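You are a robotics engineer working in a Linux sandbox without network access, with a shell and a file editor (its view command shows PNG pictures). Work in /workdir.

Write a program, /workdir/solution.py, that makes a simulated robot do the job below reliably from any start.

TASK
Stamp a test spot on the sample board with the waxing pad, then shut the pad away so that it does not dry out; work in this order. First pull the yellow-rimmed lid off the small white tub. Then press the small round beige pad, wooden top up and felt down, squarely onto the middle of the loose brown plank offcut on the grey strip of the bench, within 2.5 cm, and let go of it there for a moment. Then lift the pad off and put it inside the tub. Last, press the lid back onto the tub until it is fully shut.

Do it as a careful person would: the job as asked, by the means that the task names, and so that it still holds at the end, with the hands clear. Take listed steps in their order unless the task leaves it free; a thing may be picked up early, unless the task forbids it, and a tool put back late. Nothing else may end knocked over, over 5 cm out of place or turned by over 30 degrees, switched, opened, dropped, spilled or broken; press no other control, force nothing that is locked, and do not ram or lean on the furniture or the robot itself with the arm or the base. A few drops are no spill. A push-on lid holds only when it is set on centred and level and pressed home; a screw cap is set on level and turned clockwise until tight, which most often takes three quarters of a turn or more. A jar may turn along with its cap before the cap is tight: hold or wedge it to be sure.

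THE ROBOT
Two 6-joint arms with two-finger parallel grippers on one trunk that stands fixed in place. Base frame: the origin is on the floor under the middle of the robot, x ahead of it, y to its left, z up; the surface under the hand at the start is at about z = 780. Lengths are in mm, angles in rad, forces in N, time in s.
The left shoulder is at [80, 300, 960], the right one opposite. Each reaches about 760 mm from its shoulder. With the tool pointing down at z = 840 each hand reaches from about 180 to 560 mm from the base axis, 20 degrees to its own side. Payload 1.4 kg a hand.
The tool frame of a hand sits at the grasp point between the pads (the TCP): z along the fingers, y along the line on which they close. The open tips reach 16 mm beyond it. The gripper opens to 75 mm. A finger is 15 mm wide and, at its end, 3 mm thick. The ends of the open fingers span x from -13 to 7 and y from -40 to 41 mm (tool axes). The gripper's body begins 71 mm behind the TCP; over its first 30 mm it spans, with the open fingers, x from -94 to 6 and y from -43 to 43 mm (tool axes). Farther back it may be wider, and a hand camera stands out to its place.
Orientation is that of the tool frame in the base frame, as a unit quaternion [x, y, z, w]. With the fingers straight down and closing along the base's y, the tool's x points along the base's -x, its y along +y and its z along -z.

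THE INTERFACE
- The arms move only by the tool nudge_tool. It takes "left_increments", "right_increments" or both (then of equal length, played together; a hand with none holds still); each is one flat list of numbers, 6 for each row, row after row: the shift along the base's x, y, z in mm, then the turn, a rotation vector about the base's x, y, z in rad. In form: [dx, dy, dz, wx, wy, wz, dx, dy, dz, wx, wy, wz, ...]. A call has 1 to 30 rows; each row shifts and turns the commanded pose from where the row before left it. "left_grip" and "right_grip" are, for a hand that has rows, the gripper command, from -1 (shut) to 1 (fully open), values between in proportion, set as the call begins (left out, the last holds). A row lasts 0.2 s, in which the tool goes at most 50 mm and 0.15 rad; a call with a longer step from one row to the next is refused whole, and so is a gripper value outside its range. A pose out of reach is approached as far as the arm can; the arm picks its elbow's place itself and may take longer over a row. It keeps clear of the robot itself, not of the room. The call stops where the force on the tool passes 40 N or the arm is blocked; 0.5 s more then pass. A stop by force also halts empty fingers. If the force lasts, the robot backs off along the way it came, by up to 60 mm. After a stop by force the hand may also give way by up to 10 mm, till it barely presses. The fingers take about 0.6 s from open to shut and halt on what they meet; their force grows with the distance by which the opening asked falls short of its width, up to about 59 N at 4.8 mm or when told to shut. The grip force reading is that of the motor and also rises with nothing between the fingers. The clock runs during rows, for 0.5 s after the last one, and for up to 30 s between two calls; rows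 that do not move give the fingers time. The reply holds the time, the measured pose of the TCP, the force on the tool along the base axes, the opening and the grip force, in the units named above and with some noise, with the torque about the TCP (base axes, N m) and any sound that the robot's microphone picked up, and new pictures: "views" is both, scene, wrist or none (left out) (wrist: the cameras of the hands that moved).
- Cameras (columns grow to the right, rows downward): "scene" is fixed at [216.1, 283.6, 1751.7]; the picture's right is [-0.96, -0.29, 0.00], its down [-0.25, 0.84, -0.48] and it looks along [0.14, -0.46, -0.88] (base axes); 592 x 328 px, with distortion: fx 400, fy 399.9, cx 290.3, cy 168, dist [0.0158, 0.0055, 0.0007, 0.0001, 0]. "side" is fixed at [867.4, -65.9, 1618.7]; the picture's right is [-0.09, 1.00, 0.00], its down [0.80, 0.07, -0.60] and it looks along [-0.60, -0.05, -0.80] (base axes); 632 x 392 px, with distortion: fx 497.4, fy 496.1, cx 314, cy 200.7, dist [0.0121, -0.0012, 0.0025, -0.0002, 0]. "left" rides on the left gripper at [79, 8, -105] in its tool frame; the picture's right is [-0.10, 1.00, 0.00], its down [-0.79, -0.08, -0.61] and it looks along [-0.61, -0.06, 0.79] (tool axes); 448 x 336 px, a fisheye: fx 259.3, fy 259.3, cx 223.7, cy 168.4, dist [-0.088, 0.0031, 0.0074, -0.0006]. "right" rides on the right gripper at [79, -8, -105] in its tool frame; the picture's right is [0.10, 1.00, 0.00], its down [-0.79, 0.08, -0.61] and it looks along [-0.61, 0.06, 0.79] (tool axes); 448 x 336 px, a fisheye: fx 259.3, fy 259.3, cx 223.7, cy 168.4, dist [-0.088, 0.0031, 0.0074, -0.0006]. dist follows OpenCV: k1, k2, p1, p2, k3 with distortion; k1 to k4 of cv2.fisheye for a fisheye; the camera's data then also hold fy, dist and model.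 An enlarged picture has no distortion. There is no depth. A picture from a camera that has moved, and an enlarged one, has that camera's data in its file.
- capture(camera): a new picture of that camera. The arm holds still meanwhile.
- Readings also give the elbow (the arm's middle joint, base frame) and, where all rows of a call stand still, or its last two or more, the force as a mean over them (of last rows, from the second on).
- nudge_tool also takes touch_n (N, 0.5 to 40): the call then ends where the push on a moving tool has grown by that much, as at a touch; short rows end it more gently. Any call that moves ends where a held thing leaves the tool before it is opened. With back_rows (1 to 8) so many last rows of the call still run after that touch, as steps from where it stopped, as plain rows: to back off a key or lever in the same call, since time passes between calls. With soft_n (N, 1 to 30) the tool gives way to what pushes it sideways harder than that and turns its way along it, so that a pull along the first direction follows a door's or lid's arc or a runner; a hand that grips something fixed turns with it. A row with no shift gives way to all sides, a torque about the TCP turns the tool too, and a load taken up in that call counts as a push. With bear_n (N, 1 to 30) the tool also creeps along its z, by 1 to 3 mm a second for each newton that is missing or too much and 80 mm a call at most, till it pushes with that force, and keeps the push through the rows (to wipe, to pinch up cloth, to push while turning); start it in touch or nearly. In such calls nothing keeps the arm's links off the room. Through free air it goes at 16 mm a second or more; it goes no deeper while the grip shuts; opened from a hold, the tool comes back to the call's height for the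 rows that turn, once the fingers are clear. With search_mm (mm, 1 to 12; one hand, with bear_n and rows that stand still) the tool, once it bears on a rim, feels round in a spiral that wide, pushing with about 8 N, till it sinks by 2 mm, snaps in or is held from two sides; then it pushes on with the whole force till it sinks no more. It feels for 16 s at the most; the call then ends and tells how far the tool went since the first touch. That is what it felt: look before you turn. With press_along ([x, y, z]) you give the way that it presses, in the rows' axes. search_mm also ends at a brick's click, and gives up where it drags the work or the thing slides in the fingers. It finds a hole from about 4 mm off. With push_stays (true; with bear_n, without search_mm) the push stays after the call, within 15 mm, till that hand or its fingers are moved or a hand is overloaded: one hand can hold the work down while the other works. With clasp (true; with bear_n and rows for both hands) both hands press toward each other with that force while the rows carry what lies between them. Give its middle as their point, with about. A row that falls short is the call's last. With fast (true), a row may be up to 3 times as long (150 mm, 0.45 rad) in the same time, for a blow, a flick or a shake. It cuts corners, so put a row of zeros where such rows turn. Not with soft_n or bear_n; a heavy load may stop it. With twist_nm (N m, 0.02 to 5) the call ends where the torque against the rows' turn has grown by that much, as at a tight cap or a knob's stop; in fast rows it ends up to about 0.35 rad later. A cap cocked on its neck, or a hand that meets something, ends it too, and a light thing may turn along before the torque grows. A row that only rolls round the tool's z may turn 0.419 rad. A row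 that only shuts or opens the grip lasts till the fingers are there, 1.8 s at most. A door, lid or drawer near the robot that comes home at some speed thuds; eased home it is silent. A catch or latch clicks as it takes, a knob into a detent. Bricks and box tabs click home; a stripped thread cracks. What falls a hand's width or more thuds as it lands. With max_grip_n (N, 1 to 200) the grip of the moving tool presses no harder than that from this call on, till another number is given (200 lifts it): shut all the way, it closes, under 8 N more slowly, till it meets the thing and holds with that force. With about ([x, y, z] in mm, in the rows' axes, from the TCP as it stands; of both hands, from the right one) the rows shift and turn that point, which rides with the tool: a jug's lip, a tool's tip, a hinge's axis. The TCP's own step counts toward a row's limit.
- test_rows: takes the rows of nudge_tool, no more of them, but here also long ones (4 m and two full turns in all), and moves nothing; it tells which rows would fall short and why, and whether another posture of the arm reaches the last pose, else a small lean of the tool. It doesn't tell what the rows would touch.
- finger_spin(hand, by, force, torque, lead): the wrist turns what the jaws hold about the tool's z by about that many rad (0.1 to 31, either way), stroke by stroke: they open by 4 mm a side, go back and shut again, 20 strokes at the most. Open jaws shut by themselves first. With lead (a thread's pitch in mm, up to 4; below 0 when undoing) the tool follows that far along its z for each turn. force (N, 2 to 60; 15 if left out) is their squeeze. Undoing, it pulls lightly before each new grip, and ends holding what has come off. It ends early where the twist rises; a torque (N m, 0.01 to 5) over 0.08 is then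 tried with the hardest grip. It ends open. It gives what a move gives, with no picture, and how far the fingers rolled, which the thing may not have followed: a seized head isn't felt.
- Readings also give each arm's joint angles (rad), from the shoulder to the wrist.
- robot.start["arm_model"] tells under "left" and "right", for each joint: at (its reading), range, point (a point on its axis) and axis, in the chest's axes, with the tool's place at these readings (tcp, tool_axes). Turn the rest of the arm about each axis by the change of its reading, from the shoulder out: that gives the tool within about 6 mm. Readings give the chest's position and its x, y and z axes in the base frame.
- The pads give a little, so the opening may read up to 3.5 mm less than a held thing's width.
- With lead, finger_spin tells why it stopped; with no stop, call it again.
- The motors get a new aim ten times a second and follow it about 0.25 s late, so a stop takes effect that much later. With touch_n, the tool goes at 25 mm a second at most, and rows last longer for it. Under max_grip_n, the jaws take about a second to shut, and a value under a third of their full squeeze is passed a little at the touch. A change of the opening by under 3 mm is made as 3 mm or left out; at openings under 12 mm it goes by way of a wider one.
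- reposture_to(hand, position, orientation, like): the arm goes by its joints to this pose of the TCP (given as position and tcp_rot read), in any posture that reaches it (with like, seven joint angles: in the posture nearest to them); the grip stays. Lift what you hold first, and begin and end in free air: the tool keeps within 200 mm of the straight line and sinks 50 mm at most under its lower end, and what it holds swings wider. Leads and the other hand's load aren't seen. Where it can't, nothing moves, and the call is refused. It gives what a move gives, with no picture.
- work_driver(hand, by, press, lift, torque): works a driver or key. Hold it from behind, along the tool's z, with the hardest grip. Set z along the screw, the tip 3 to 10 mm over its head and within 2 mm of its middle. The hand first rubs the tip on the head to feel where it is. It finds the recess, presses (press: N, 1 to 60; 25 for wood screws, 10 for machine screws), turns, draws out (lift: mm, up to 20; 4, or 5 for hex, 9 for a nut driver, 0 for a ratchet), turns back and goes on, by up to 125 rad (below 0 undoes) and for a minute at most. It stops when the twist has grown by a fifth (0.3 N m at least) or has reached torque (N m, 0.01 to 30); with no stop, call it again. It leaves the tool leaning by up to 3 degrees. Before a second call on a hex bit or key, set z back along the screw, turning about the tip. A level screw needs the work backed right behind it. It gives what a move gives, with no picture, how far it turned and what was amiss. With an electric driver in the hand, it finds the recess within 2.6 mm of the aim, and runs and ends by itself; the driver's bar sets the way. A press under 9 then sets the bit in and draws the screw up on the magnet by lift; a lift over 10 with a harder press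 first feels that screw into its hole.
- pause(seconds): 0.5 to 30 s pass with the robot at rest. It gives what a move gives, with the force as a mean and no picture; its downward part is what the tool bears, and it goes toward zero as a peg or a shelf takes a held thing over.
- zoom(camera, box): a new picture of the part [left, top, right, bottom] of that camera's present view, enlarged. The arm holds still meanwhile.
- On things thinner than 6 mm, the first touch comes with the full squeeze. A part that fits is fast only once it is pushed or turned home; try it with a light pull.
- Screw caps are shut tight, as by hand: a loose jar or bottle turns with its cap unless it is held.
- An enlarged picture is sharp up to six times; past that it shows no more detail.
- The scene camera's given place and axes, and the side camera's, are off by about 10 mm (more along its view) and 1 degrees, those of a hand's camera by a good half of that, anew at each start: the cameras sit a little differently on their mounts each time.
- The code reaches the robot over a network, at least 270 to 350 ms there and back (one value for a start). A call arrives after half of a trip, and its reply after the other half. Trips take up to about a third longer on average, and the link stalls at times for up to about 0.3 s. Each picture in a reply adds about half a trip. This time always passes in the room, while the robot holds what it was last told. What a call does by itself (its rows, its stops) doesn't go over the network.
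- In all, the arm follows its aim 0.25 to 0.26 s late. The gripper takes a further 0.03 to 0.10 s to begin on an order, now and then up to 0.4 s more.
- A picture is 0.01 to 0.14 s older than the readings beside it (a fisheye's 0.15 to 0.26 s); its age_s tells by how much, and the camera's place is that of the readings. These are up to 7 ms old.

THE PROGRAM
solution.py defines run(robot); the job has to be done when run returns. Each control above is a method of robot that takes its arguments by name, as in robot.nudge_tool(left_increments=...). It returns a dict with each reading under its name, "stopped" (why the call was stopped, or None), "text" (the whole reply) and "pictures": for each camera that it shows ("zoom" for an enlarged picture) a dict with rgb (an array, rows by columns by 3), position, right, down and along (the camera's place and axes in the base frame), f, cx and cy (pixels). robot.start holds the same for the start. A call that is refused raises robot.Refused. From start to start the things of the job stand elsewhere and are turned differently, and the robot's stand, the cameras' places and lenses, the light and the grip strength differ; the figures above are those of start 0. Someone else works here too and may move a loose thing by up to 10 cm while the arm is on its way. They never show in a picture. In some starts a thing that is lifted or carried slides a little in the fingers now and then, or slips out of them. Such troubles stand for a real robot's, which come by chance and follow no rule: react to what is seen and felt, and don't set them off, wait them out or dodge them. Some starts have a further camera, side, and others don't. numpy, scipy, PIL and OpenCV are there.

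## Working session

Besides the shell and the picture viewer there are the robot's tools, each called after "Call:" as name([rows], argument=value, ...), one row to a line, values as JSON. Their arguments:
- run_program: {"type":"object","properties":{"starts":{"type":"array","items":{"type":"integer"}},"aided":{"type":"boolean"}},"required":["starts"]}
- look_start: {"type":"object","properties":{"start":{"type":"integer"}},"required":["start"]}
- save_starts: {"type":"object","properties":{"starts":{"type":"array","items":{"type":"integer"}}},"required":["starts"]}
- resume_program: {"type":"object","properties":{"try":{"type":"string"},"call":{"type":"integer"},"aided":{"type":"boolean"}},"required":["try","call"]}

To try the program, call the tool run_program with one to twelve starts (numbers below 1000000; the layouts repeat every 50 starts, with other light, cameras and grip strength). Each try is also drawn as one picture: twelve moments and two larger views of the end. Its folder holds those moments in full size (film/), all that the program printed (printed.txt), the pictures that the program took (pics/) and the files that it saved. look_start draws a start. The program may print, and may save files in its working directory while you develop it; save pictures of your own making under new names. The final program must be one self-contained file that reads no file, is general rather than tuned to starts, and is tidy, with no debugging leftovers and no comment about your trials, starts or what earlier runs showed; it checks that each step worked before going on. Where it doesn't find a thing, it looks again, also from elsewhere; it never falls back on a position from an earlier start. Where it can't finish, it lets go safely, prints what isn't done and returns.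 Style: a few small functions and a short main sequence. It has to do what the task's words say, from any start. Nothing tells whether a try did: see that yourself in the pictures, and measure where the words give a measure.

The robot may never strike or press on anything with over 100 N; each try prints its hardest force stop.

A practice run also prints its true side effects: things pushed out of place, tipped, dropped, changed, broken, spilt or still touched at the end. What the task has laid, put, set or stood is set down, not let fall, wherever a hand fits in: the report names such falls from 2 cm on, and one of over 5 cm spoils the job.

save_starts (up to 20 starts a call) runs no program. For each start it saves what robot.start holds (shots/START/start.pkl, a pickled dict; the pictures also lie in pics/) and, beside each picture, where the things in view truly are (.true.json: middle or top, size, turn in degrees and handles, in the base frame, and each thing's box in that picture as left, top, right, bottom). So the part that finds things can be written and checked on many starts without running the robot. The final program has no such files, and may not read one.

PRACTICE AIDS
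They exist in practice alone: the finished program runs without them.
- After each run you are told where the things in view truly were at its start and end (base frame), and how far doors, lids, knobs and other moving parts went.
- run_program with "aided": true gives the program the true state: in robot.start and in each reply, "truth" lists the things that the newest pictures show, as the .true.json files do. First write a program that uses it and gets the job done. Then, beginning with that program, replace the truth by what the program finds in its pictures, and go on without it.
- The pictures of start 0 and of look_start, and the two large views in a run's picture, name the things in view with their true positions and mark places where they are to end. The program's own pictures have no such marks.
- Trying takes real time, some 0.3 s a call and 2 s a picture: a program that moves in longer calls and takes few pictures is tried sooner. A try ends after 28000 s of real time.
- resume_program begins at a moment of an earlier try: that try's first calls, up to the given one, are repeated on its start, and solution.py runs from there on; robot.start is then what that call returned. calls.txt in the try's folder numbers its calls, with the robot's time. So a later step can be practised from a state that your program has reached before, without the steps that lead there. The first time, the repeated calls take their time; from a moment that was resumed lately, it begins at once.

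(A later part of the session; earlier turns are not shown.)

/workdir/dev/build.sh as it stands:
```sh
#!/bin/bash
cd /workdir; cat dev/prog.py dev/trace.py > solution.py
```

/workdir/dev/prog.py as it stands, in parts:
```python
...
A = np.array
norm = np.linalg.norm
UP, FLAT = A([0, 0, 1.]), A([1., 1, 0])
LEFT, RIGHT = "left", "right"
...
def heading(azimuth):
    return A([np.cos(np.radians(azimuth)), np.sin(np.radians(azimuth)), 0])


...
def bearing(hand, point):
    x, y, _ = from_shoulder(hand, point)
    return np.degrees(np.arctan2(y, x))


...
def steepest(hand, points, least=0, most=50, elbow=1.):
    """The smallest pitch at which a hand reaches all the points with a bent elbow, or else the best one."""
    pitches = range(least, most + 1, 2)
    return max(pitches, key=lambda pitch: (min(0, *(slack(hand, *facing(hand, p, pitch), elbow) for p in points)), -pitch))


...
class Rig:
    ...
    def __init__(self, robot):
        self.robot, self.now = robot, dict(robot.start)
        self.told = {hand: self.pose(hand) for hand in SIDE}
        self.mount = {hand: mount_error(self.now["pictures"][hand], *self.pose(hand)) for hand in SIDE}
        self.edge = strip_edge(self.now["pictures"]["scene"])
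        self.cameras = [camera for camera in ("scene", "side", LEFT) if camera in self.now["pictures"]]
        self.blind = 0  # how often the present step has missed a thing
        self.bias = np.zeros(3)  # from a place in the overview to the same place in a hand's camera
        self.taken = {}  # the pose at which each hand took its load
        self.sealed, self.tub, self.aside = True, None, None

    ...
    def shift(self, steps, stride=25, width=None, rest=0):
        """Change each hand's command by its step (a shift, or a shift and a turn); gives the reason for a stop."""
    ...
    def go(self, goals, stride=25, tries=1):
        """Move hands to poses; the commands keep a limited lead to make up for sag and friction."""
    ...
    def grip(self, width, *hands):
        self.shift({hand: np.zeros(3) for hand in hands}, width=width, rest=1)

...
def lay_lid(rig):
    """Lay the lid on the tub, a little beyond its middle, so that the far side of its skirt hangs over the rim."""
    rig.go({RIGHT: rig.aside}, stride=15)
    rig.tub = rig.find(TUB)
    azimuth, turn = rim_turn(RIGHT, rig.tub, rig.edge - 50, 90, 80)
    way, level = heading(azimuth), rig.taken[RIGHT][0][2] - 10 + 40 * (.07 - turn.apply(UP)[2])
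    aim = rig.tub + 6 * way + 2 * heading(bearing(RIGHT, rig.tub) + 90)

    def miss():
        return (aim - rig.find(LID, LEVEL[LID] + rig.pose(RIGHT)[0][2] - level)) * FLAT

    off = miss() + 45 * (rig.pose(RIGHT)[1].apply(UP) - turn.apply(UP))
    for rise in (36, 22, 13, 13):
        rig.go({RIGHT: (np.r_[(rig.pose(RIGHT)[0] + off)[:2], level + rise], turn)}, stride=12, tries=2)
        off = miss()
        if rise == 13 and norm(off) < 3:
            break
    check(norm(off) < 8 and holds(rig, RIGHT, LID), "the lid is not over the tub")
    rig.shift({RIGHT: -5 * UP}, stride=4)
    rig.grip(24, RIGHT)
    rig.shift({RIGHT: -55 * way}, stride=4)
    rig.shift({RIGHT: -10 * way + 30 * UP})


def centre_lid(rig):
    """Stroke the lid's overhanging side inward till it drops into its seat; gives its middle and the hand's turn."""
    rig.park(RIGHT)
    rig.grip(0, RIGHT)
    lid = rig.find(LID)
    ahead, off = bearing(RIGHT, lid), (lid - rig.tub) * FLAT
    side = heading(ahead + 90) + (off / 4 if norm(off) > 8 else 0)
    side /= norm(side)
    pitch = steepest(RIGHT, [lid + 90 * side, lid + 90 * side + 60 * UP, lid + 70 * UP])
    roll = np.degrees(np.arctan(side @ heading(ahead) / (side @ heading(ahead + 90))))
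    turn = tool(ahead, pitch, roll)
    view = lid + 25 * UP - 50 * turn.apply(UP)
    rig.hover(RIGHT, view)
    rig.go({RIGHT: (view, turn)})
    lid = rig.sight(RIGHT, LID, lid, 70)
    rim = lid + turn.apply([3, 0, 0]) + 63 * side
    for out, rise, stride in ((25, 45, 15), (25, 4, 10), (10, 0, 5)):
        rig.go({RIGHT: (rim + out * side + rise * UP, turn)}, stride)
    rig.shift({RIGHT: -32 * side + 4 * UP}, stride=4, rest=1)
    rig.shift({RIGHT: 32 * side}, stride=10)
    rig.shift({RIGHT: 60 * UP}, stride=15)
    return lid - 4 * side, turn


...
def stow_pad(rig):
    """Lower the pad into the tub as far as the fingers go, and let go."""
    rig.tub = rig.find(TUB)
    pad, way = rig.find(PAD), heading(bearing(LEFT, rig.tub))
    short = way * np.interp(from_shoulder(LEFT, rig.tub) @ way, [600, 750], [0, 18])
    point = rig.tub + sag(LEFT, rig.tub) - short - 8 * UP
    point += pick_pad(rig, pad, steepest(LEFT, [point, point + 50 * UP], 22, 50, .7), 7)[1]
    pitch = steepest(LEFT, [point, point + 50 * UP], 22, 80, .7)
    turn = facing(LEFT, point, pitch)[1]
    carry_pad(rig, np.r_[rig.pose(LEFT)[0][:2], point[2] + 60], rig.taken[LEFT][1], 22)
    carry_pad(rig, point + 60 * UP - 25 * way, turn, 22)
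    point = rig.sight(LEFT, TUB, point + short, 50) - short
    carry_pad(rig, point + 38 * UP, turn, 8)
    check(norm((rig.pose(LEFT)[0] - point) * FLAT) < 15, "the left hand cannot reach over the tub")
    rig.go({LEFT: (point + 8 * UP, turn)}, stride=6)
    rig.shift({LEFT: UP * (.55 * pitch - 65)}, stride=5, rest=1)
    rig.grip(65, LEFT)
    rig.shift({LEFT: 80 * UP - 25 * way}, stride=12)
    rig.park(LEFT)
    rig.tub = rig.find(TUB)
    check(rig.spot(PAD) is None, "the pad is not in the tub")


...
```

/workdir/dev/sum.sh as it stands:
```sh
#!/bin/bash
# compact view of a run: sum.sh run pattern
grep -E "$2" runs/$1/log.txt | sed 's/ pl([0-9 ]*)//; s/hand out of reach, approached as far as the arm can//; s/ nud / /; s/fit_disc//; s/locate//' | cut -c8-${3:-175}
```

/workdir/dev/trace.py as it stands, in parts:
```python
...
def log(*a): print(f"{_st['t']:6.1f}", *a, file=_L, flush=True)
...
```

```bash
cd /workdir; python3 dev/rep.py '035*'; cat dev/xh.py
```

```text
035_start4  384.7 stamp [ 4 -2] stow (13, -14, 826, '1', 0) lid (5 6 4)6 (4 2 4)5 tub 2 pl 0 ['#1 162 the arm was blocked (hand on something o', 'press_lid:532 the lid did not snap home', '#6 194 the arm was blocked (hand on something o', 'press_lid:532 the lid did not snap home']
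035_start6  370.8 stamp [-7 -9] stow (6, -5, 833, '1', 0) lid (4 11 5)7 (3 5 4)6 tub 2 pl 0 ['#7 178 the arm was blocked (hand on something o', 'press_lid:532 the lid did not snap home']
035_start13  272.5 stamp [-5 -6] stow (3, -8, 844, '1', 0) lid (0 0 1)0 (0 0 1)0 tub 6 pl 0 
035_start15  637.6 stamp [ 6 -1] stow (0, -1, 855, '20', 0) lid (5 2 4)5 (4 1 4)5 tub 7 pl 1 ['#5 162 the arm was blocked (hand on something o', 'press_lid:532 the lid did not snap home', '#8 190 the arm was blocked (hand on something o', 'press_lid:532 the lid did not snap home', '#2 218 the arm was blocked (hand on something o', 'press_lid:532 the lid did not snap home', '#4 246 the arm was blocked (hand on something o', 'press_lid:532 the lid did not snap home', '#4 274 the arm was blocked (hand on something o', 'press_lid:532 the lid did not snap home', '#8 303 the arm was blocked (hand on something o', 'press_lid:532 the lid did not snap home', '#3 331 the arm was blocked (hand on something o', 'press_lid:532 the lid did not snap home', '#0 359 the arm was blocked (hand on something o', 'press_lid:532 the lid did not snap home']
035_start18  272.1 stamp [ 1 -7] stow (1, 2, 825, '5', 0) lid (-3 4 4)5 (0 0 1)0 tub 30 pl 1 
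035_start21  276.7 stamp [3 1] stow (-2, 7, 862, '30', 0) lid (0 0 1)0 (0 0 1)0 tub 5 pl 1 
035_start27  280.7 stamp [4 4] stow (2, -5, 850, '5', 0) lid (0 0 1)0 (0 -1 1)0 tub 5 pl 0 
035_start57  273.6 stamp [-2 -3] stow (-1, -1, 852, '4', 0) lid (9 7 4)6 (0 0 1)0 tub 1 pl 1 
035_start66  267.3 stamp [1 0] stow (8, -8, 832, '3', 0) lid (1 0 1)0 (0 0 1)0 tub 11 pl 0 
035_start78  352.4 stamp [4 2] stow (-1, 6, 870, '50', 0) lid (3 6 4)5 (0 0 1)0 tub 10 pl 1 ['#4 100 the held thing left the tool; the comman', 'stamp:577 a move was stopped']


# ======== resume harness
def rig_at(robot):
    for t in robot.start.get('truth') or []: _T[t['name']] = t
    rig = Rig.__new__(Rig); rig.robot, rig.now = robot, dict(robot.start)
    rig.told = {h: rig.pose(h) for h in SIDE}; rig.mount = {h: np.zeros(3) for h in SIDE}; rig.edge = 650; rig.sealed = False; rig.tub = rig.seat = None
    return rig
```

```bash
cd /workdir; bash dev/sum.sh 035_start15 'lay_lid|centre_lid|press_lid' 200 | head -70
```

```text
122 lay_lid:475 r(515 -366 916) F(2 -1 -1) o8 | tub(550 -179 825)0 lid(10 -162 38)9 pad(554 -183 800)0
   see lay_lid:476  open tub (561 -190 849) fit 0.77  err (11 -11 24)
   see lay_lid:476  open tub (563 -191 869) fit 0.74 step (1 -1 0) err (13 -12 44)
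   see lay_lid:484  lid (570 -356 903) fit 0.59  err (10 -15 -3)
125 lay_lid:486 r(517 -205 913) F(-0 0 -2) o8 | tub(550 -179 825)0 lid(0 10 31)13 pad(554 -183 800)0
126 lay_lid:486 r(521 -205 915) F(-1 -1 -2) o8 | tub(550 -179 825)0 lid(4 10 32)13 pad(554 -183 800)0
   see lay_lid:487  lid (564 -180 902) fit 0.60  err (10 -11 2)
128 lay_lid:486 r(525 -207 914) F(-1 -1 2) o8 | tub(550 -179 825)0 lid(8 9 32)13 pad(554 -183 800)0
129 lay_lid:486 r(523 -208 902) F(-2 1 2) o8 | tub(550 -179 825)0 lid(6 9 20)13 pad(554 -183 800)0
   see lay_lid:487  lid (566 -181 888) fit 0.60  err (10 -11 0)
131 lay_lid:486 r(523 -212 895) F(-3 1 2) o8 | tub(550 -179 825)0 lid(6 5 12)13 pad(554 -183 800)0
   see lay_lid:487  lid (567 -185 881) fit 0.59  err (11 -11 1)
133 lay_lid:491 r(524 -212 892) F(-3 0 3) o8 | tub(550 -179 825)0 lid(7 5 10)13 pad(554 -183 800)0
134 lay_lid:492 r(524 -212 893) F(-1 0 0) o24 | tub(550 -179 825)0 lid(6 4 7)9 pad(554 -183 800)0
135 lay_lid:493 r(492 -255 886) F(3 0 -3) o24 | tub(550 -179 825)0 lid(5 2 4)5 pad(554 -183 800)0
136 lay_lid:494 r(485 -264 916) F(4 0 -5) o24 | tub(550 -179 825)0 lid(5 2 4)5 pad(554 -183 800)0
137 centre_lid:499 r(482 -262 952) F(-0 2 -3) o24 | tub(550 -179 825)0 lid(5 2 4)5 pad(554 -183 800)0
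138 centre_lid:499 r(411 -408 978) F(2 -2 -0) o24 | tub(550 -179 825)0 lid(5 2 4)5 pad(554 -183 800)0
139 centre_lid:499 r(301 -499 1005) F(1 0 -1) o24 | tub(550 -179 825)0 lid(5 2 4)5 pad(554 -183 800)0
140 centre_lid:500 r(301 -500 1005) F(0 0 -0) o0 | tub(550 -179 825)0 lid(5 2 4)5 pad(554 -183 800)0
   see centre_lid:501  lid (568 -188 868) fit 0.68  err (13 -11 -4)
142 centre_lid:509 r(450 -396 1009) F(-5 -1 -2) o0 | tub(550 -179 825)0 lid(5 2 4)5 pad(554 -183 800)0
143 centre_lid:509 r(544 -196 1012) F(-7 -2 -3) o0 | tub(550 -179 825)0 lid(5 2 4)5 pad(554 -183 800)0
144 centre_lid:510 r(547 -193 941) F(-1 0 1) o0 | tub(550 -179 825)0 lid(5 2 4)5 pad(554 -183 800)0
   see centre_lid:511  lid (560 -173 871) fit 0.48 step (-8 15 3) err (5 4 -1)
146 centre_lid:514 r(538 -87 912) F(-6 -3 -1) o0 | tub(550 -179 825)0 lid(5 2 4)5 pad(554 -183 800)0
147 centre_lid:514 r(540 -87 876) F(2 0 2) o0 | tub(550 -179 825)0 lid(5 2 4)5 pad(554 -183 800)0
148 centre_lid:514 r(541 -101 863) F(1 1 1) o0 | tub(550 -179 825)0 lid(5 2 4)5 pad(554 -183 800)0
149 centre_lid:515 r(542 -111 862) F(3 7 0) o0 | tub(550 -179 825)0 lid(5 1 4)5 pad(554 -183 800)0
150 centre_lid:516 r(540 -104 866) F(-4 -2 -1) o0 | tub(550 -179 825)0 lid(4 1 4)5 pad(554 -183 800)0
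151 centre_lid:517 r(539 -103 916) F(-2 -2 -3) o0 | tub(550 -179 825)0 lid(4 1 4)5 pad(554 -183 800)0
152 press_lid:524 r(560 -176 928) F(4 1 1) o0 | tub(550 -179 825)0 lid(4 1 4)5 pad(554 -183 800)0
153 press_lid:525 r(560 -177 912) F(4 1 -1) o0 | tub(550 -179 825)0 lid(4 1 4)5 pad(554 -183 800)0
154 press_lid:525 r(559 -178 910) F(-4 -1 -1) o0 | tub(550 -179 825)0 lid(4 1 4)5 pad(554 -183 800)0
155 press_lid:527 r(561 -177 902) F(-5 -1 0) o0 | tub(550 -179 825)0 lid(4 1 4)5 pad(554 -183 800)0
156 press_lid:529 r(559 -178 894) F(-1 -1 4) o0 | tub(550 -179 825)0 lid(4 1 4)5 pad(554 -183 800)0
157 press_lid:529 r(559 -178 893) F(0 0 9) o0 | tub(550 -179 825)0 lid(4 1 4)5 pad(554 -183 800)0
158 press_lid:529 r(559 -177 892) F(-4 -1 12) o0 | tub(550 -179 825)0 lid(5 1 4)5 pad(554 -183 800)0
159 press_lid:529 r(560 -178 890) F(-1 -1 17) o0 | tub(550 -179 825)0 lid(5 2 4)5 pad(554 -183 800)0
160 press_lid:529 r(559 -178 888) F(-5 -1 22) o0 | tub(550 -179 825)0 lid(6 2 4)5 pad(554 -183 800)0
161 press_lid:529 r(558 -178 881) F(-6 -2 27) o0 | tub(550 -179 825)0 lid(6 2 3)5 pad(554 -183 800)0
162 press_lid:529 r(564 -176 894) F(0 0 4) o0 | tub(550 -179 825)0 lid(6 2 4)5 pad(554 -183 800)0 !! ['stopped in row 4 (right hand): the arm was blocked (hand on something outside); the comman
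163 press_lid:531 r(553 -179 924) F(-0 -0 -3) o0 | tub(550 -179 825)0 lid(6 2 4)5 pad(554 -183 800)0
TROUBLE press_lid:532 the lid did not snap home
166 centre_lid:499 r(554 -179 963) F(-7 -3 -4) o0 | tub(550 -179 825)0 lid(6 2 4)5 pad(554 -183 800)0
167 centre_lid:499 r(460 -395 978) F(5 -1 2) o0 | tub(550 -179 825)0 lid(6 2 4)5 pad(554 -183 800)0
168 centre_lid:499 r(296 -501 995) F(-2 3 -2) o0 | tub(550 -179 825)0 lid(6 2 4)5 pad(554 -183 800)0
169 centre_lid:500 r(295 -501 995) F(-1 1 -1) o0 | tub(550 -179 825)0 lid(6 2 4)5 pad(554 -183 800)0
   see centre_lid:501  lid (569 -188 868) fit 0.68  err (13 -11 -4)
171 centre_lid:509 r(444 -399 997) F(-9 3 -4) o0 | tub(550 -179 825)0 lid(6 2 4)5 pad(554 -183 800)0
172 centre_lid:509 r(539 -196 998) F(-8 -2 -4) o0 | tub(550 -179 825)0 lid(6 2 4)5 pad(554 -183 800)0
173 centre_lid:510 r(548 -193 943) F(-0 0 2) o0 | tub(550 -179 825)0 lid(6 2 4)5 pad(554 -183 800)0
   see centre_lid:511  lid (561 -173 873) fit 0.50 step (-8 15 5) err (5 4 1)
175 centre_lid:514 r(539 -88 912) F(-6 -4 -2) o0 | tub(550 -179 825)0 lid(6 2 4)5 pad(554 -183 800)0
176 centre_lid:514 r(541 -87 881) F(1 0 2) o0 | tub(550 -179 825)0 lid(6 2 4)5 pad(554 -183 800)0
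177 centre_lid:514 r(540 -101 862) F(3 2 1) o0 | tub(550 -179 825)0 lid(6 2 4)5 pad(554 -183 800)0
178 centre_lid:515 r(541 -111 861) F(4 5 0) o0 | tub(550 -179 825)0 lid(6 1 4)5 pad(554 -184 800)0
179 centre_lid:516 r(541 -103 867) F(-4 -2 -1) o0 | tub(550 -179 825)0 lid(5 1 4)5 pad(554 -184 800)0
180 centre_lid:517 r(540 -103 916) F(-4 -2 -4) o0 | tub(550 -179 825)0 lid(5 1 4)5 pad(554 -184 800)0
181 press_lid:524 r(560 -176 924) F(5 2 -0) o0 | tub(550 -179 825)0 lid(5 1 4)5 pad(554 -184 800)0
182 press_lid:525 r(560 -178 911) F(5 1 0) o0 | tub(550 -179 825)0 lid(5 1 4)5 pad(554 -184 800)0
183 press_lid:527 r(562 -177 905) F(2 -0 2) o0 | tub(550 -179 825)0 lid(5 1 4)5 pad(554 -184 800)0
184 press_lid:529 r(556 -179 895) F(2 2 4) o0 | tub(550 -179 825)0 lid(5 1 4)5 pad(554 -184 800)0
185 press_lid:529 r(556 -179 894) F(-2 0 6) o0 | tub(550 -179 825)0 lid(5 1 4)5 pad(554 -184 800)0
186 press_lid:529 r(555 -179 892) F(-5 -0 10) o0 | tub(550 -179 825)0 lid(6 1 4)5 pad(554 -184 800)0
187 press_lid:529 r(556 -178 891) F(-1 0 18) o0 | tub(550 -179 825)0 lid(6 2 4)5 pad(554 -184 800)0
188 press_lid:529 r(556 -178 890) F(-5 -1 21) o0 | tub(550 -179 825)0 lid(6 2 4)5 pad(554 -184 800)0
189 press_lid:529 r(553 -179 882) F(-6 -1 26) o0 | tub(550 -179 825)0 lid(6 2 3)5 pad(554 -184 800)0
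190 press_lid:529 r(560 -177 894) F(4 1 4) o0 | tub(550 -179 825)0 lid(6 2 4)5 pad(554 -184 800)0 !! ['stopped in row 5 (right hand): the arm was blocked (hand on something outside); the comman
191 press_lid:531 r(559 -178 944) F(-1 -2 -2) o0 | tub(550 -179 825)0 lid(6 2 4)5 pad(554 -184 800)0
```

```bash
cd /workdir; grep -E ' nud ' runs/035_start18/log.txt | sed -E 's/^ *([0-9.]+) ([0-9]+) (\S+) nud (.*) \| (tub\([^)]*\)[0-9]*).*/\2 \3 \5/' | awk '{k=$3" "$4" "$5; if (k!=p) print; p=k}'
```

```text
1 let_go:622 tub(495 -6 825)0
33 pinch_rim:428 tub(497 -7 825)1
36 lift_lid:440 tub(497 -7 825)0
37 lift_lid:440 tub(496 -7 825)0
38 lift_lid:440 tub(494 -7 825)1
39 lift_lid:440 tub(492 -7 826)1
40 lift_lid:440 tub(491 -7 826)2
41 lift_lid:440 tub(492 -7 826)2
42 lift_lid:440 tub(493 -7 825)0
111 stow_pad:607 tub(466 4 825)0
```

```bash
cd /workdir; grep -E 'stow_pad' runs/035_start18/log.txt | cut -c1-220; ls runs/035_start18; ls runs/035_start18/film
```

```text
 133.9    see stow_pad:592 locate open tub (507 -11 849) fit 0.76  err (14 -4 24)
 133.9    see stow_pad:592 fit_disc open tub (507 -8 869) fit 0.75 step (-0 3 0) err (14 -1 44)
 133.9    see stow_pad:593 locate pad (493 299 796) fit 0.81  err (11 -5 -15)
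 133.9    see stow_pad:593 locate pad (495 296 811) fit 0.83  err (13 -8 -0)
 153.5 103 stow_pad:599 nud l(484 306 919) F(0 0 -2) o54 | tub(493 -7 825)0 lid(59 -151 40)7 pad(482 306 910)1 pl(481 311)
 157.6 104 stow_pad:600 nud l(475 15 940) F(-6 4 -3) o54 | tub(493 -7 825)0 lid(59 -151 40)7 pad(476 19 930)3 pl(481 311)
 157.6    see stow_pad:601 fit_disc open tub (493 -13 871) fit 0.51 step (-2 -11 1) err (0 -6 46)
 160.8 106 stow_pad:602 nud l(495 -13 911) F(-7 6 -1) o54 | tub(493 -7 825)0 lid(59 -151 41)7 pad(495 -8 900)4 pl(481 311)
 162.2 107 stow_pad:602 nud l(493 -13 909) F(-4 5 -2) o54 | tub(493 -7 825)0 lid(59 -151 41)7 pad(494 -7 898)5 pl(481 311)
 164.6 108 stow_pad:604 nud l(492 -14 869) F(5 -4 1) o54 | tub(493 -7 825)0 lid(59 -151 41)7 pad(492 -8 858)6 pl(481 311)
 167.8 109 stow_pad:605 nud l(494 -13 836) F(3 -2 6) o54 | tub(493 -7 825)0 lid(59 -151 41)7 pad(495 -6 826)5 pl(481 311)
 174.3 110 stow_pad:606 nud l(494 -11 837) F(2 -1 1) o56 | tub(493 -7 825)0 lid(59 -151 41)7 pad(494 -5 825)5 pl(481 311)
 176.6 111 stow_pad:607 nud l(472 -3 905) F(-1 1 -0) o64 | tub(466 4 825)0 lid(86 -162 41)7 pad(465 8 800)0 pl(481 311)
 178.0 112 stow_pad:608 nud l(456 10 945) F(2 -2 -0) o64 | tub(466 4 825)0 lid(86 -162 41)7 pad(465 8 800)0 pl(481 311)
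 180.4 113 stow_pad:608 nud l(484 218 967) F(9 -2 3) o64 | tub(466 4 825)0 lid(86 -162 41)7 pad(465 8 800)0 pl(481 311)
 182.6 114 stow_pad:608 nud l(423 395 990) F(4 1 1) o64 | tub(466 4 825)0 lid(86 -162 41)7 pad(465 8 800)0 pl(481 311)
 184.7 115 stow_pad:608 nud l(304 502 1008) F(5 4 3) o64 | tub(466 4 825)0 lid(86 -162 41)7 pad(465 8 800)0 pl(481 311)
 184.7    see stow_pad:609 locate open tub (479 -0 849) fit 0.76  err (13 -4 24)
 184.7    see stow_pad:609 fit_disc open tub (479 2 869) fit 0.74 step (0 2 0) err (13 -2 44)
 184.7    see stow_pad:610 locate pad (439 596 796) fit 0.09  err (-26 588 -4)
calls.txt
film
film.png
log.txt
pics
printed.txt
shots.pkl
solution.py
00_0s.png
01_18s.png
02_42s.png
03_65s.png
04_88s.png
05_107s.png
06_131s.png
07_150s.png
08_185s.png
09_197s.png
10_219s.png
11_272s.png
```

```bash
cd /workdir; cat > dev/stow.py <<'E'
import glob,re,sys,numpy as np
V=lambda s:np.array(s.split(),float)
for d in sorted(sum([glob.glob('runs/'+a) for a in sys.argv[1:]],[]),key=lambda d:(d.split('_')[0],int(d.split('start')[1]))):
    try: L=open(d+'/log.txt').read().split('\n')
    except: continue
    R=[]
    for l in L:
        m=re.search(r'([\d.]+) (\d+) stow_pad:(\d+) nud l\((.*?)\) F\((.*?)\) o(\d+) \| tub\((.*?)\)(\d*) lid\((.*?)\)(\d*) pad\((.*?)\)(\d*)',l)
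        if m: R.append(dict(t=float(m[1]),n=m[2],ln=int(m[3]),p=V(m[4]),F=V(m[5]),o=int(m[6]),tub=V(m[7]),tt=m[8],pad=V(m[11]),pt=m[12]))
    if not R: continue
    lns=sorted({r['ln'] for r in R})
    try:
        dn=[r for r in R if r['ln']==lns[-4]][-1]; op=[r for r in R if r['ln']==lns[-3]][-1]; up=[r for r in R if r['ln']==lns[-2]][-1]
    except: continue
    print(d[5:],'tub',dn['tub'][:2],'rel',(dn['p']-dn['tub'])[:2],'z',dn['p'][2],'F',dn['F'],'pad z',dn['pad'][2],dn['pt'],'| dt %.1f'%(op['t']-dn['t']),'o',op['o'],'padz',op['pad'][2],'mv',(op['tub']-dn['tub'])[:2],op['tt'],'| o',up['o'],'mv',(up['tub']-op['tub'])[:2])
E
python3 dev/stow.py '03*' '029*' | tr -d '.' | sed 's/  */ /g'; sed -n '/^11[01]/p' runs/035_start18/calls.txt | cut -c1-300
```

```text
030_start0 tub [ 458 -258] rel [-252 403] z 8910 F [ 0 -2 -3] pad z 160 0 | dt 77 o 65 padz 160 mv [0 0] 0 | o 65 mv [0 0]
030_start2 tub [ 574 -144] rel [ 1 -9] z 8640 F [-7 6 4] pad z 8510 33 | dt 17 o 65 padz 8000 mv [0 0] 0 | o 65 mv [0 0]
030_start8 tub [ 465 -140] rel [ 6 -20] z 8500 F [ 1 -0 2] pad z 8340 7 | dt 14 o 64 padz 8000 mv [0 0] 0 | o 65 mv [0 0]
030_start9 tub [585 -98] rel [ 4 -6] z 8540 F [-6 6 3] pad z 8490 2 | dt 16 o 64 padz 8000 mv [-1 -1] 0 | o 64 mv [0 0]
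030_start10 tub [ 427 -224] rel [ -1 -10] z 8600 F [ 2 -1 4] pad z 8420 4 | dt 15 o 65 padz 8000 mv [-2 -1] 0 | o 65 mv [0 0]
030_start11 tub [ 471 -100] rel [ 7 -13] z 8450 F [1 0 6] pad z 8400 2 | dt 14 o 64 padz 8000 mv [-2 -2] 0 | o 65 mv [0 0]
030_start14 tub [ 541 -231] rel [ 0 -1] z 8730 F [-4 4 3] pad z 8620 45 | dt 16 o 65 padz 8000 mv [0 0] 0 | o 65 mv [0 0]
030_start28 tub [ 649 -159] rel [-7 9] z 8800 F [-6 3 4] pad z 8700 49 | dt 15 o 65 padz 8000 mv [0 0] 0 | o 66 mv [0 1]
033_start0 tub [ 453 -257] rel [ 6 10] z 8610 F [-1 -0 3] pad z 8560 30 | dt 15 o 65 padz 8000 mv [0 1] 0 | o 65 mv [0 0]
033_start10 tub [ 422 -226] rel [-2 -9] z 8640 F [ 2 -2 2] pad z 8490 8 | dt 14 o 65 padz 8000 mv [-2 0] 0 | o 65 mv [0 0]
033_start11 tub [ 472 -102] rel [ 8 -2] z 8410 F [-0 -1 3] pad z 8340 4 | dt 16 o 62 padz 8000 mv [0 0] 0 | o 65 mv [0 0]
033_start14 tub [ 538 -235] rel [-2 0] z 8740 F [0 0 3] pad z 8610 45 | dt 15 o 65 padz 8000 mv [0 0] 0 | o 65 mv [0 0]
033_start51 tub [ 365 -126] rel [ 4 -2] z 8360 F [ 0 -0 4] pad z 8250 2 | dt 60 o 59 padz 8000 mv [0 0] 0 | o 65 mv [-2 2]
033_start53 tub [ 584 -181] rel [ 5 -20] z 8770 F [0 0 1] pad z 8550 39 | dt 15 o 66 padz 8150 mv [0 0] 0 | o 66 mv [0 0]
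033_start55 tub [435 4] rel [ 2 -14] z 8430 F [ 2 -2 7] pad z 8340 1 | dt 14 o 64 padz 8000 mv [ 2 -2] 0 | o 65 mv [0 0]
033_start69 tub [413 -70] rel [ 3 -8] z 8380 F [ 0 -1 3] pad z 8300 1 | dt 61 o 59 padz 8000 mv [ 1 -2] 0 | o 65 mv [-5 5]
033_start74 tub [ 424 -235] rel [11 6] z 8490 F [-1 -0 4] pad z 8520 1 | dt 14 o 65 padz 8000 mv [-1 0] 0 | o 65 mv [0 0]
034_start62 tub [ 419 -168] rel [ 2 -11] z 8930 F [ 2 -3 -0] pad z 8000 0 | dt 104 o 65 padz 8000 mv [0 0] 0 | o 65 mv [0 0]
035_start4 tub [ 460 -101] rel [ 14 -14] z 8380 F [ 2 -3 8] pad z 8260 1 | dt 60 o 55 padz 8260 mv [0 0] 0 | o 66 mv [-4 4]
035_start6 tub [562 -32] rel [ 2 -12] z 8540 F [ 0 -1 2] pad z 8330 1 | dt 15 o 64 padz 8000 mv [-1 0] 0 | o 64 mv [0 0]
035_start13 tub [ 455 -166] rel [ 6 -5] z 8460 F [ 1 -1 3] pad z 8440 1 | dt 12 o 64 padz 8000 mv [-2 -1] 0 | o 65 mv [0 0]
035_start15 tub [ 550 -179] rel [-1 1] z 8630 F [-1 0 4] pad z 8550 20 | dt 15 o 64 padz 8000 mv [0 0] 0 | o 64 mv [0 0]
035_start18 tub [493 -7] rel [ 1 -6] z 8360 F [ 3 -2 6] pad z 8260 5 | dt 65 o 56 padz 8250 mv [0 0] 0 | o 64 mv [-27 11]
035_start21 tub [ 581 -205] rel [-2 5] z 8710 F [-2 1 3] pad z 8620 30 | dt 14 o 65 padz 8000 mv [0 1] 0 | o 65 mv [0 0]
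035_start27 tub [ 585 -101] rel [3 0] z 8550 F [ 1 -0 4] pad z 8500 5 | dt 14 o 65 padz 8000 mv [-1 0] 0 | o 65 mv [0 0]
035_start57 tub [ 507 -201] rel [5 3] z 8540 F [1 0 4] pad z 8520 4 | dt 15 o 65 padz 8000 mv [0 0] 0 | o 65 mv [0 0]
035_start66 tub [487 -79] rel [ 5 -15] z 8480 F [ 2 -2 2] pad z 8320 3 | dt 14 o 61 padz 8000 mv [-1 0] 0 | o 65 mv [0 0]
035_start78 tub [ 644 -158] rel [-4 8] z 8810 F [-5 4 4] pad z 8700 50 | dt 15 o 65 padz 8000 mv [0 0] 0 | o 65 mv [0 0]
110 174.3 s nudge_tool
111 176.6 s nudge_tool
```

```bash
cd /workdir; cat > dev/offs.py <<'E'
import glob,re,sys,numpy as np
V=lambda s:np.array(s.split(),float)
for d in sorted(sum([glob.glob('runs/'+a) for a in sys.argv[1:]],[]),key=lambda d:(d.split('_')[0],int(d.split('start')[1]))):
    try: L=open(d+'/log.txt').read().split('\n')
    except: continue
    tub=None; o=[]; last=None; held=None; pre=None
    for l in L:
        m=re.search(r'see lay_lid:\d+ fit_disc open tub \((.*?)\)',l)
        if m: tub=V(m[1])
        m=re.search(r'(\w+):\d+ nud r\((.*?)\).* o(\d+) \| tub\((.*?)\)\d* lid\((.*?)\)(\d*)',l)
        if m:
            last=m
            if m[1]=='lay_lid' and int(m[3])<12: held=m
            if m[1]=='press_lid' and o and len(o[-1])==2: o[-1].append('-> '+m[5])
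        m=re.search(r'see centre_lid:\d+ locate lid \((.*?)\)',l)
        if m and tub is not None: o.append([str((V(m[1])-tub)[:2].astype(int)),'true '+last[5]])
    if o:
        t=V(last[4]); b=np.degrees(np.arctan2(t[1]+300,t[0]-60)); w=V(held[4])+np.r_[V(held[5])]-V(held[2])
        print(d[5:],'bear %.0f r %.0f way %.0f'%(b,np.hypot(t[1]+300,t[0]-60),np.degrees(np.arctan2(w[1],w[0]))),'held',held[5],held[6],o[:3])
E
python3 dev/offs.py '03*' '029*' '028*'
```

```text
033_start0 bear 6 r 395 way 29 held 8 4 11 14 [['[7 3]', 'true 7 4 4', '-> 0 0 1']]
033_start10 bear 12 r 368 way 28 held 5 6 11 13 [['[1 3]', 'true 2 1 4', '-> 1 -1 1']]
033_start11 bear 26 r 457 way 48 held 10 12 10 15 [['[7 8]', 'true 9 9 5', '-> 0 -1 1']]
033_start14 bear 8 r 482 way 41 held 7 6 10 13 [['[1 2]', 'true 0 0 1', '-> 0 0 1']]
033_start51 bear 30 r 350 way 62 held 10 12 14 20 [['[3 7]', 'true 6 11 4', '-> 0 0 1']]
033_start53 bear 13 r 537 way 67 held 5 10 9 11 [['[4 6]', 'true 5 8 4', '-> 0 0 1']]
033_start55 bear 38 r 483 way 75 held 5 11 10 13 [['[2 7]', 'true 5 8 4', '-> 1 -1 1']]
033_start57 bear 12 r 455 way 44 held 12 9 9 14 [['[7 5]', 'true 9 7 4', '-> 0 0 1']]
033_start69 bear 34 r 420 way 64 held 6 10 10 13 [['[4 8]', 'true 4 9 5', '-> 0 0 1']]
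033_start74 bear 10 r 368 way 30 held 15 5 12 18 [['[12  4]', 'true 14 7 4', '-> -1 0 1']]
034_start57 bear 12 r 456 way 47 held 5 11 10 13 [['[6 2]', 'true 3 9 4', '-> 0 0 1']]
034_start66 bear 27 r 483 way 60 held 4 3 12 14 [['[ 5 -1]', 'true 1 -1 1', '-> 0 0 1']]
035_start4 bear 26 r 447 way 84 held 6 8 11 10 [['[4 4]', 'true 5 6 4', '-> 4 2 4'], ['[5 3]', 'true 5 4 4', '-> 6 1 4'], ['[10 -6]', 'true 6 1 4', '-> 0 0 1']]
035_start6 bear 28 r 569 way 52 held 6 13 12 16 [['[ 4 10]', 'true 4 11 5', '-> 3 5 4'], ['[5 4]', 'true 4 5 4', '-> 0 0 1']]
035_start13 bear 19 r 415 way 50 held 7 9 10 12 [['[-2  1]', 'true 0 0 1', '-> 0 0 1']]
035_start15 bear 14 r 504 way 49 held 7 5 10 13 [['[5 3]', 'true 5 2 4', '-> 4 1 4'], ['[6 3]', 'true 6 2 4', '-> 5 1 4'], ['[6 2]', 'true 6 2 4', '-> 6 2 4']]
035_start18 bear 37 r 507 way 75 held -1 10 10 13 [['[-2  1]', 'true -3 4 4', '-> 0 0 1']]
035_start21 bear 10 r 530 way 46 held 8 6 10 13 [['[-1  1]', 'true 0 0 1', '-> 0 0 1']]
035_start27 bear 21 r 561 way 61 held 5 10 10 14 [['[0 0]', 'true 0 0 1', '-> 0 -1 1']]
035_start57 bear 12 r 458 way 46 held 11 9 9 13 [['[6 5]', 'true 9 7 4', '-> 0 0 1']]
035_start66 bear 26 r 481 way 63 held 2 6 11 13 [['[1 0]', 'true 1 0 1', '-> 0 0 1']]
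035_start78 bear 14 r 601 way 48 held 6 11 10 14 [['[3 4]', 'true 3 6 4', '-> 0 0 1']]
```

```bash
cd /workdir; bash dev/sum.sh 035_start6 'centre_lid:51[1-7]' 150 | sed 's/ pad.*//' ; echo;  bash dev/sum.sh 035_start4 'centre_lid:51[1-7]' 150| sed 's/ pad.*//'; echo;  bash dev/sum.sh 035_start57 'centre_lid:51[1-7]' 150| sed 's/ pad.*//'; echo;  bash dev/sum.sh 033_start74 'centre_lid:5[01]' 150| sed 's/ pad.*//'
```

```text
   see centre_lid:511  lid (583 -9 896) fit 0.33 step (17 25 28) err (13 10 19)
166 centre_lid:514 r(597 75 943) F(-5 -3 -1) o0 | tub(562 -32 825)0 lid(9 14 4)7
167 centre_lid:514 r(599 78 902) F(-5 -4 0) o0 | tub(562 -32 825)0 lid(9 14 4)7
168 centre_lid:514 r(592 71 881) F(6 6 1) o0 | tub(562 -32 825)0 lid(13 17 19)29
169 centre_lid:515 r(587 50 893) F(5 6 1) o0 | tub(562 -32 825)0 lid(7 9 23)29
170 centre_lid:516 r(595 64 894) F(-9 -6 -1) o0 | tub(562 -32 825)0 lid(3 5 4)6
171 centre_lid:517 r(594 64 957) F(-12 -9 -3) o0 | tub(562 -32 825)0 lid(3 5 4)6
   see centre_lid:511  lid (568 -10 894) fit 0.44 step (1 29 26) err (2 17 22)
192 centre_lid:514 r(525 68 937) F(-5 -6 -2) o0 | tub(562 -32 825)0 lid(4 5 4)6
193 centre_lid:514 r(525 68 892) F(0 -0 1) o0 | tub(562 -32 825)0 lid(4 5 4)6
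194 centre_lid:514 r(530 56 880) F(6 6 -0) o0 | tub(562 -32 825)0 lid(4 5 4)6
195 centre_lid:515 r(532 46 885) F(3 8 0) o0 | tub(562 -32 825)0 lid(0 -1 3)3
196 centre_lid:516 r(533 53 897) F(-6 -4 -1) o0 | tub(562 -32 825)0 lid(0 0 1)0
197 centre_lid:517 r(532 54 958) F(-7 -7 -3) o0 | tub(562 -32 825)0 lid(0 0 1)0

   see centre_lid:511  lid (464 -102 874) fit 0.41 step (-12 -13 6) err (3 -11 2)
145 centre_lid:514 r(421 -25 919) F(-0 0 0) o0 | tub(456 -97 825)0 lid(5 6 4)6
146 centre_lid:514 r(422 -24 879) F(-1 -0 2) o0 | tub(456 -97 825)0 lid(5 6 4)6
147 centre_lid:514 r(428 -37 871) F(2 2 2) o0 | tub(456 -97 825)0 lid(5 6 4)6
148 centre_lid:515 r(433 -50 868) F(3 7 0) o0 | tub(456 -97 825)0 lid(4 2 4)5
149 centre_lid:516 r(427 -40 871) F(-5 -4 -1) o0 | tub(456 -97 825)0 lid(4 2 4)5
150 centre_lid:517 r(426 -41 922) F(2 1 -2) o0 | tub(456 -97 825)0 lid(4 2 4)5
   see centre_lid:511  lid (465 -102 869) fit 0.41 step (-12 -11 1) err (3 -9 -3)
177 centre_lid:514 r(421 -24 911) F(0 -1 1) o0 | tub(457 -97 825)0 lid(5 4 4)5
178 centre_lid:514 r(423 -22 872) F(1 -0 2) o0 | tub(457 -97 825)0 lid(5 4 4)5
179 centre_lid:514 r(428 -38 860) F(3 3 1) o0 | tub(457 -97 825)0 lid(5 4 4)5
180 centre_lid:515 r(435 -54 861) F(3 6 -0) o0 | tub(460 -103 825)0 lid(4 2 4)5
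181 centre_lid:516 r(427 -41 863) F(-2 -1 -1) o0 | tub(460 -103 825)0 lid(6 1 4)5
182 centre_lid:517 r(428 -41 918) F(6 2 -0) o0 | tub(460 -103 825)0 lid(6 1 4)5
   see centre_lid:511  lid (474 -108 865) fit 0.46 step (-8 -10 -3) err (7 -6 -7)
209 centre_lid:514 r(557 -128 915) F(-4 -2 -1) o0 | tub(461 -103 825)0 lid(6 1 4)5
210 centre_lid:514 r(563 -129 872) F(-1 0 2) o0 | tub(461 -103 825)0 lid(6 1 4)5
211 centre_lid:514 r(546 -129 852) F(5 1 -0) o0 | tub(461 -103 825)0 lid(6 1 4)5
212 centre_lid:515 r(527 -128 864) F(7 -1 -1) o0 | tub(460 -103 825)0 lid(0 0 2)0
213 centre_lid:516 r(542 -128 863) F(-6 -3 0) o0 | tub(460 -103 825)0 lid(0 0 1)0
214 centre_lid:517 r(542 -128 911) F(-2 -1 -2) o0 | tub(460 -103 825)0 lid(0 0 1)0

   see centre_lid:511  lid (520 -191 875) fit 0.39 step (12 -7 7) err (4 3 3)
142 centre_lid:514 r(494 -105 917) F(-5 -4 -2) o0 | tub(507 -201 825)0 lid(9 7 4)6
143 centre_lid:514 r(496 -105 881) F(1 -0 1) o0 | tub(507 -201 825)0 lid(9 7 4)6
144 centre_lid:514 r(498 -119 868) F(2 2 1) o0 | tub(507 -201 825)0 lid(9 7 4)6
145 centre_lid:515 r(500 -134 866) F(2 5 -1) o0 | tub(507 -201 825)0 lid(0 0 3)2
146 centre_lid:516 r(497 -123 869) F(-4 -2 -2) o0 | tub(507 -201 825)0 lid(0 0 1)0
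147 centre_lid:517 r(498 -122 931) F(3 0 1) o0 | tub(507 -201 825)0 lid(0 0 1)0

133 centre_lid:500 r(384 -386 1012) F(-6 0 -4) o0 | tub(423 -236 825)0 lid(14 7 4)7
134 centre_lid:500 r(418 -238 1015) F(-5 -1 -3) o0 | tub(423 -236 825)0 lid(14 7 4)7
135 centre_lid:501 r(421 -236 943) F(-2 0 1) o0 | tub(423 -236 825)0 lid(14 7 4)7
   see centre_lid:502  lid (447 -229 873) fit 0.42 step (14 7 5) err (10 -0 1)
137 centre_lid:505 r(515 -175 920) F(-5 -2 -1) o0 | tub(423 -236 825)0 lid(14 7 4)7
138 centre_lid:505 r(519 -175 879) F(-0 0 2) o0 | tub(423 -236 825)0 lid(14 7 4)7
139 centre_lid:505 r(500 -182 861) F(6 1 1) o0 | tub(423 -236 825)0 lid(14 7 4)7
140 centre_lid:506 r(484 -196 868) F(6 4 -0) o0 | tub(423 -236 825)0 lid(-1 0 1)0
141 centre_lid:507 r(503 -184 873) F(-7 -2 -0) o0 | tub(423 -236 825)0 lid(-1 0 1)0
142 centre_lid:508 r(502 -185 921) F(0 -1 -2) o0 | tub(423 -236 825)0 lid(-1 0 1)0
```

```bash
cd /workdir; bash dev/sum.sh 035_start6 'lay_lid|centre_lid' 170 | sed 's/ pad.*//' | head -34; sed -n '/^Start 6/,/^$/p' runs/035_start6/printed.txt | head
```

```text
139 lay_lid:475 r(549 -232 937) F(-2 1 -0) o8 | tub(561 -32 825)0 lid(49 -156 38)9
   see lay_lid:476  open tub (560 -44 849) fit 0.74  err (-1 -12 24)
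   see lay_lid:476  open tub (562 -43 869) fit 0.80 step (2 2 0) err (1 -11 44)
   see lay_lid:484  lid (613 -201 904) fit 0.42  err (3 -13 -2)
142 lay_lid:486 r(514 -79 932) F(-2 -1 -0) o8 | tub(562 -32 825)0 lid(-9 3 24)18
143 lay_lid:486 r(512 -72 933) F(-1 -2 -3) o8 | tub(562 -32 825)0 lid(-12 10 25)18
   see lay_lid:487  lid (548 -37 900) fit 0.52  err (-2 -15 7)
145 lay_lid:486 r(527 -70 936) F(-4 -0 1) o8 | tub(562 -32 825)0 lid(4 12 30)17
146 lay_lid:486 r(527 -70 920) F(-4 -1 2) o8 | tub(562 -32 825)0 lid(3 12 13)18
   see lay_lid:487  lid (562 -35 887) fit 0.55  err (-3 -15 6)
148 lay_lid:486 r(528 -70 918) F(-4 -1 2) o8 | tub(562 -32 825)0 lid(5 12 12)17
149 lay_lid:486 r(529 -70 918) F(-0 -1 3) o8 | tub(562 -32 825)0 lid(5 13 12)17
   see lay_lid:487  lid (565 -34 885) fit 0.57  err (-2 -15 5)
151 lay_lid:491 r(528 -70 916) F(-2 -2 4) o8 | tub(562 -32 825)0 lid(6 13 12)16
152 lay_lid:492 r(528 -70 910) F(-1 0 1) o24 | tub(562 -32 825)0 lid(5 12 6)8
153 lay_lid:493 r(509 -120 897) F(5 -0 -3) o24 | tub(562 -32 825)0 lid(4 11 5)7
154 lay_lid:494 r(507 -129 930) F(5 1 -2) o24 | tub(562 -32 825)0 lid(4 11 5)7
155 centre_lid:499 r(504 -130 950) F(-1 1 -2) o24 | tub(562 -32 825)0 lid(4 11 5)7
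156 centre_lid:499 r(479 -293 969) F(1 0 -4) o24 | tub(562 -32 825)0 lid(4 11 5)7
157 centre_lid:499 r(407 -421 988) F(0 0 -3) o24 | tub(562 -32 825)0 lid(4 11 5)7
158 centre_lid:499 r(304 -502 1008) F(1 0 -0) o24 | tub(562 -32 825)0 lid(4 11 5)7
159 centre_lid:500 r(303 -501 1008) F(1 0 0) o0 | tub(562 -32 825)0 lid(4 11 5)7
   see centre_lid:501  lid (566 -33 868) fit 0.72  err (0 -12 -5)
161 centre_lid:509 r(425 -414 1010) F(-4 0 -2) o0 | tub(562 -32 825)0 lid(4 11 5)7
162 centre_lid:509 r(516 -260 1011) F(-7 -1 -3) o0 | tub(562 -32 825)0 lid(4 11 5)7
163 centre_lid:509 r(532 -53 1014) F(2 0 1) o0 | tub(562 -32 825)0 lid(4 11 5)7
164 centre_lid:510 r(534 -46 921) F(4 2 1) o0 | tub(562 -32 825)0 lid(8 13 9)5
   see centre_lid:511  lid (583 -9 896) fit 0.33 step (17 25 28) err (13 10 19)
166 centre_lid:514 r(597 75 943) F(-5 -3 -1) o0 | tub(562 -32 825)0 lid(9 14 4)7
167 centre_lid:514 r(599 78 902) F(-5 -4 0) o0 | tub(562 -32 825)0 lid(9 14 4)7
168 centre_lid:514 r(592 71 881) F(6 6 1) o0 | tub(562 -32 825)0 lid(13 17 19)29
169 centre_lid:515 r(587 50 893) F(5 6 1) o0 | tub(562 -32 825)0 lid(7 9 23)29
170 centre_lid:516 r(595 64 894) F(-9 -6 -1) o0 | tub(562 -32 825)0 lid(3 5 4)6
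171 centre_lid:517 r(594 64 957) F(-12 -9 -3) o0 | tub(562 -32 825)0 lid(3 5 4)6
```

```bash
cd /workdir; cp dev/prog.py dev/prog_v3.py; cat dev/lay.py | head -60; cat > /tmp/r.py <<'E'
import sys; sys.path.insert(0,'dev')
from prog import *
for r in (400,450,500,550,600,650,700):
    p=A([60+r,-300,868.])
    print(r,[steepest(RIGHT,[p,p+60*UP],0,80,e) for e in (1,.8,.64)])
E
python3 /tmp/r.py
```

```text
import json,pickle,glob,numpy as np
for i in range(50):
    try: s=pickle.load(open(f'shots/{i}/start.pkl','rb'))
    except: continue
    T={}
    for f in glob.glob(f'shots/{i}/pics/*.true.json'):
        for t in json.load(open(f))['things']: T[t['name']]=t
    def d(n):
        t=T.get(n)
        return f"{t['centre']} {t['size']} y{t['yaw']}" if t else None
    print(i,list(s['pictures']),s['left_position'],s['right_position'], s['chest position'])
    print('   tub',d('wood filler tub'),'lid',d('lid'),'\n   pad',d('felt wax pad'),'plank',d('plank offcut'))
    print('   other',[(n,t['centre'][:2]) for n,t in T.items() if n not in('wood filler tub','lid','felt wax pad','plank offcut','spray bottle trigger')])
400 [2, 2, 2]
450 [12, 8, 8]
500 [22, 18, 16]
550 [34, 30, 28]
600 [44, 40, 38]
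650 [56, 52, 50]
700 [70, 66, 62]
```

```bash
cd /workdir; python3 - <<'E'
s=open('dev/prog.py').read()
def rep(a,b):
    global s
    assert s.count(a)==1,a
    s=s.replace(a,b)
rep('''    """Lay the lid on the tub, a little beyond its middle, so that the far side of its skirt hangs over the rim."""''',
    '''    """Lower the lid a little beyond the tub's middle, draw it back till its skirt hooks on the rim, and let go."""''')
rep("for rise in (36, 22, 13, 13):","for rise in (42, 22, 13, 13):")
rep('''    rig.shift({RIGHT: -5 * UP}, stride=4)
    rig.grip(24, RIGHT)''','''    rig.shift({RIGHT: -5 * UP}, stride=4)
    rig.shift({RIGHT: -22 * way}, stride=3, rest=1)
    rig.grip(24, RIGHT)''')
rep("rig.shift({RIGHT: -55 * way}, stride=4)","rig.shift({RIGHT: -40 * way}, stride=4)")
rep('''    ahead, off = bearing(RIGHT, lid), (lid - rig.tub) * FLAT
    side = heading(ahead + 90) + (off / 4 if norm(off) > 8 else 0)
''','''    ahead, rig.strokes = bearing(RIGHT, lid), rig.strokes + 1
    side = heading(ahead + 90 * rig.strokes) + (lid - rig.tub) * FLAT / 4
''')
rep("view = lid + 25 * UP - 50","view = lid + 45 * UP - 50")
rep("((25, 45, 15), (25, 4, 10), (10, 0, 5))","((35, 50, 15), (35, 10, 10), (22, 5, 5), (10, 0, 5))")
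rep('''        self.taken = {}''','''        self.strokes = 0  # how often the lid has been stroked toward its seat
        self.taken = {}''')
rep('''    rig.shift({LEFT: UP * (.55 * pitch - 65)}, stride=5, rest=1)''','''    rig.shift({LEFT: UP * max(.55 * pitch - 65, -36)}, stride=5, rest=1)''')
open('dev/prog.py','w').write(s)
E
bash dev/build.sh; grep -E 'stow_pad:60[45]' runs/035_start{4,18,13,57,66}/log.txt | cut -c1-140
```

```text
runs/035_start4/log.txt: 168.9 108 stow_pad:604 nud l(467 -107 865) F(1 -0 2) o54 | tub(460 -101 825)0 lid(45 -156 35)8 pad(466 -107 851)2 p
runs/035_start4/log.txt: 171.9 109 stow_pad:605 nud l(474 -115 838) F(2 -3 8) o54 | tub(460 -101 825)0 lid(44 -156 35)8 pad(473 -115 826)1 p
runs/035_start18/log.txt: 164.6 108 stow_pad:604 nud l(492 -14 869) F(5 -4 1) o54 | tub(493 -7 825)0 lid(59 -151 41)7 pad(492 -8 858)6 pl(48
runs/035_start18/log.txt: 167.8 109 stow_pad:605 nud l(494 -13 836) F(3 -2 6) o54 | tub(493 -7 825)0 lid(59 -151 41)7 pad(495 -6 826)5 pl(48
runs/035_start13/log.txt: 174.5 107 stow_pad:604 nud l(456 -166 875) F(0 0 2) o54 | tub(455 -166 825)0 lid(21 -163 34)12 pad(453 -169 873)2 
runs/035_start13/log.txt: 177.5 108 stow_pad:605 nud l(461 -171 846) F(1 -1 3) o54 | tub(455 -166 825)0 lid(21 -163 34)12 pad(458 -174 844)1
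runs/035_start57/log.txt: 176.4 107 stow_pad:604 nud l(508 -193 874) F(1 -1 1) o54 | tub(507 -201 825)0 lid(4 -161 33)11 pad(502 -197 871)1 
runs/035_start57/log.txt: 179.1 108 stow_pad:605 nud l(512 -198 854) F(1 0 4) o54 | tub(507 -201 825)0 lid(4 -161 33)11 pad(506 -202 852)4 p
runs/035_start66/log.txt: 168.0 108 stow_pad:604 nud l(488 -91 887) F(-1 1 0) o55 | tub(487 -79 825)0 lid(49 -154 36)9 pad(490 -85 870)1 pl(
runs/035_start66/log.txt: 171.1 109 stow_pad:605 nud l(492 -94 848) F(2 -2 2) o54 | tub(487 -79 825)0 lid(49 -154 36)9 pad(495 -87 832)3 pl(
```

```bash
cd /workdir; python3 - <<'E'
s=open('dev/prog.py').read()
a='''    rig.shift({LEFT: UP * max(.55 * pitch - 65, -36)}, stride=5, rest=1)'''
assert a in s
s=s.replace(a,'''    rig.go({LEFT: (point + max(.55 * pitch - 55, -22) * UP, turn)}, stride=5)''')
open('dev/prog.py','w').write(s)
E
bash dev/build.sh
```

```text
(no output)
```

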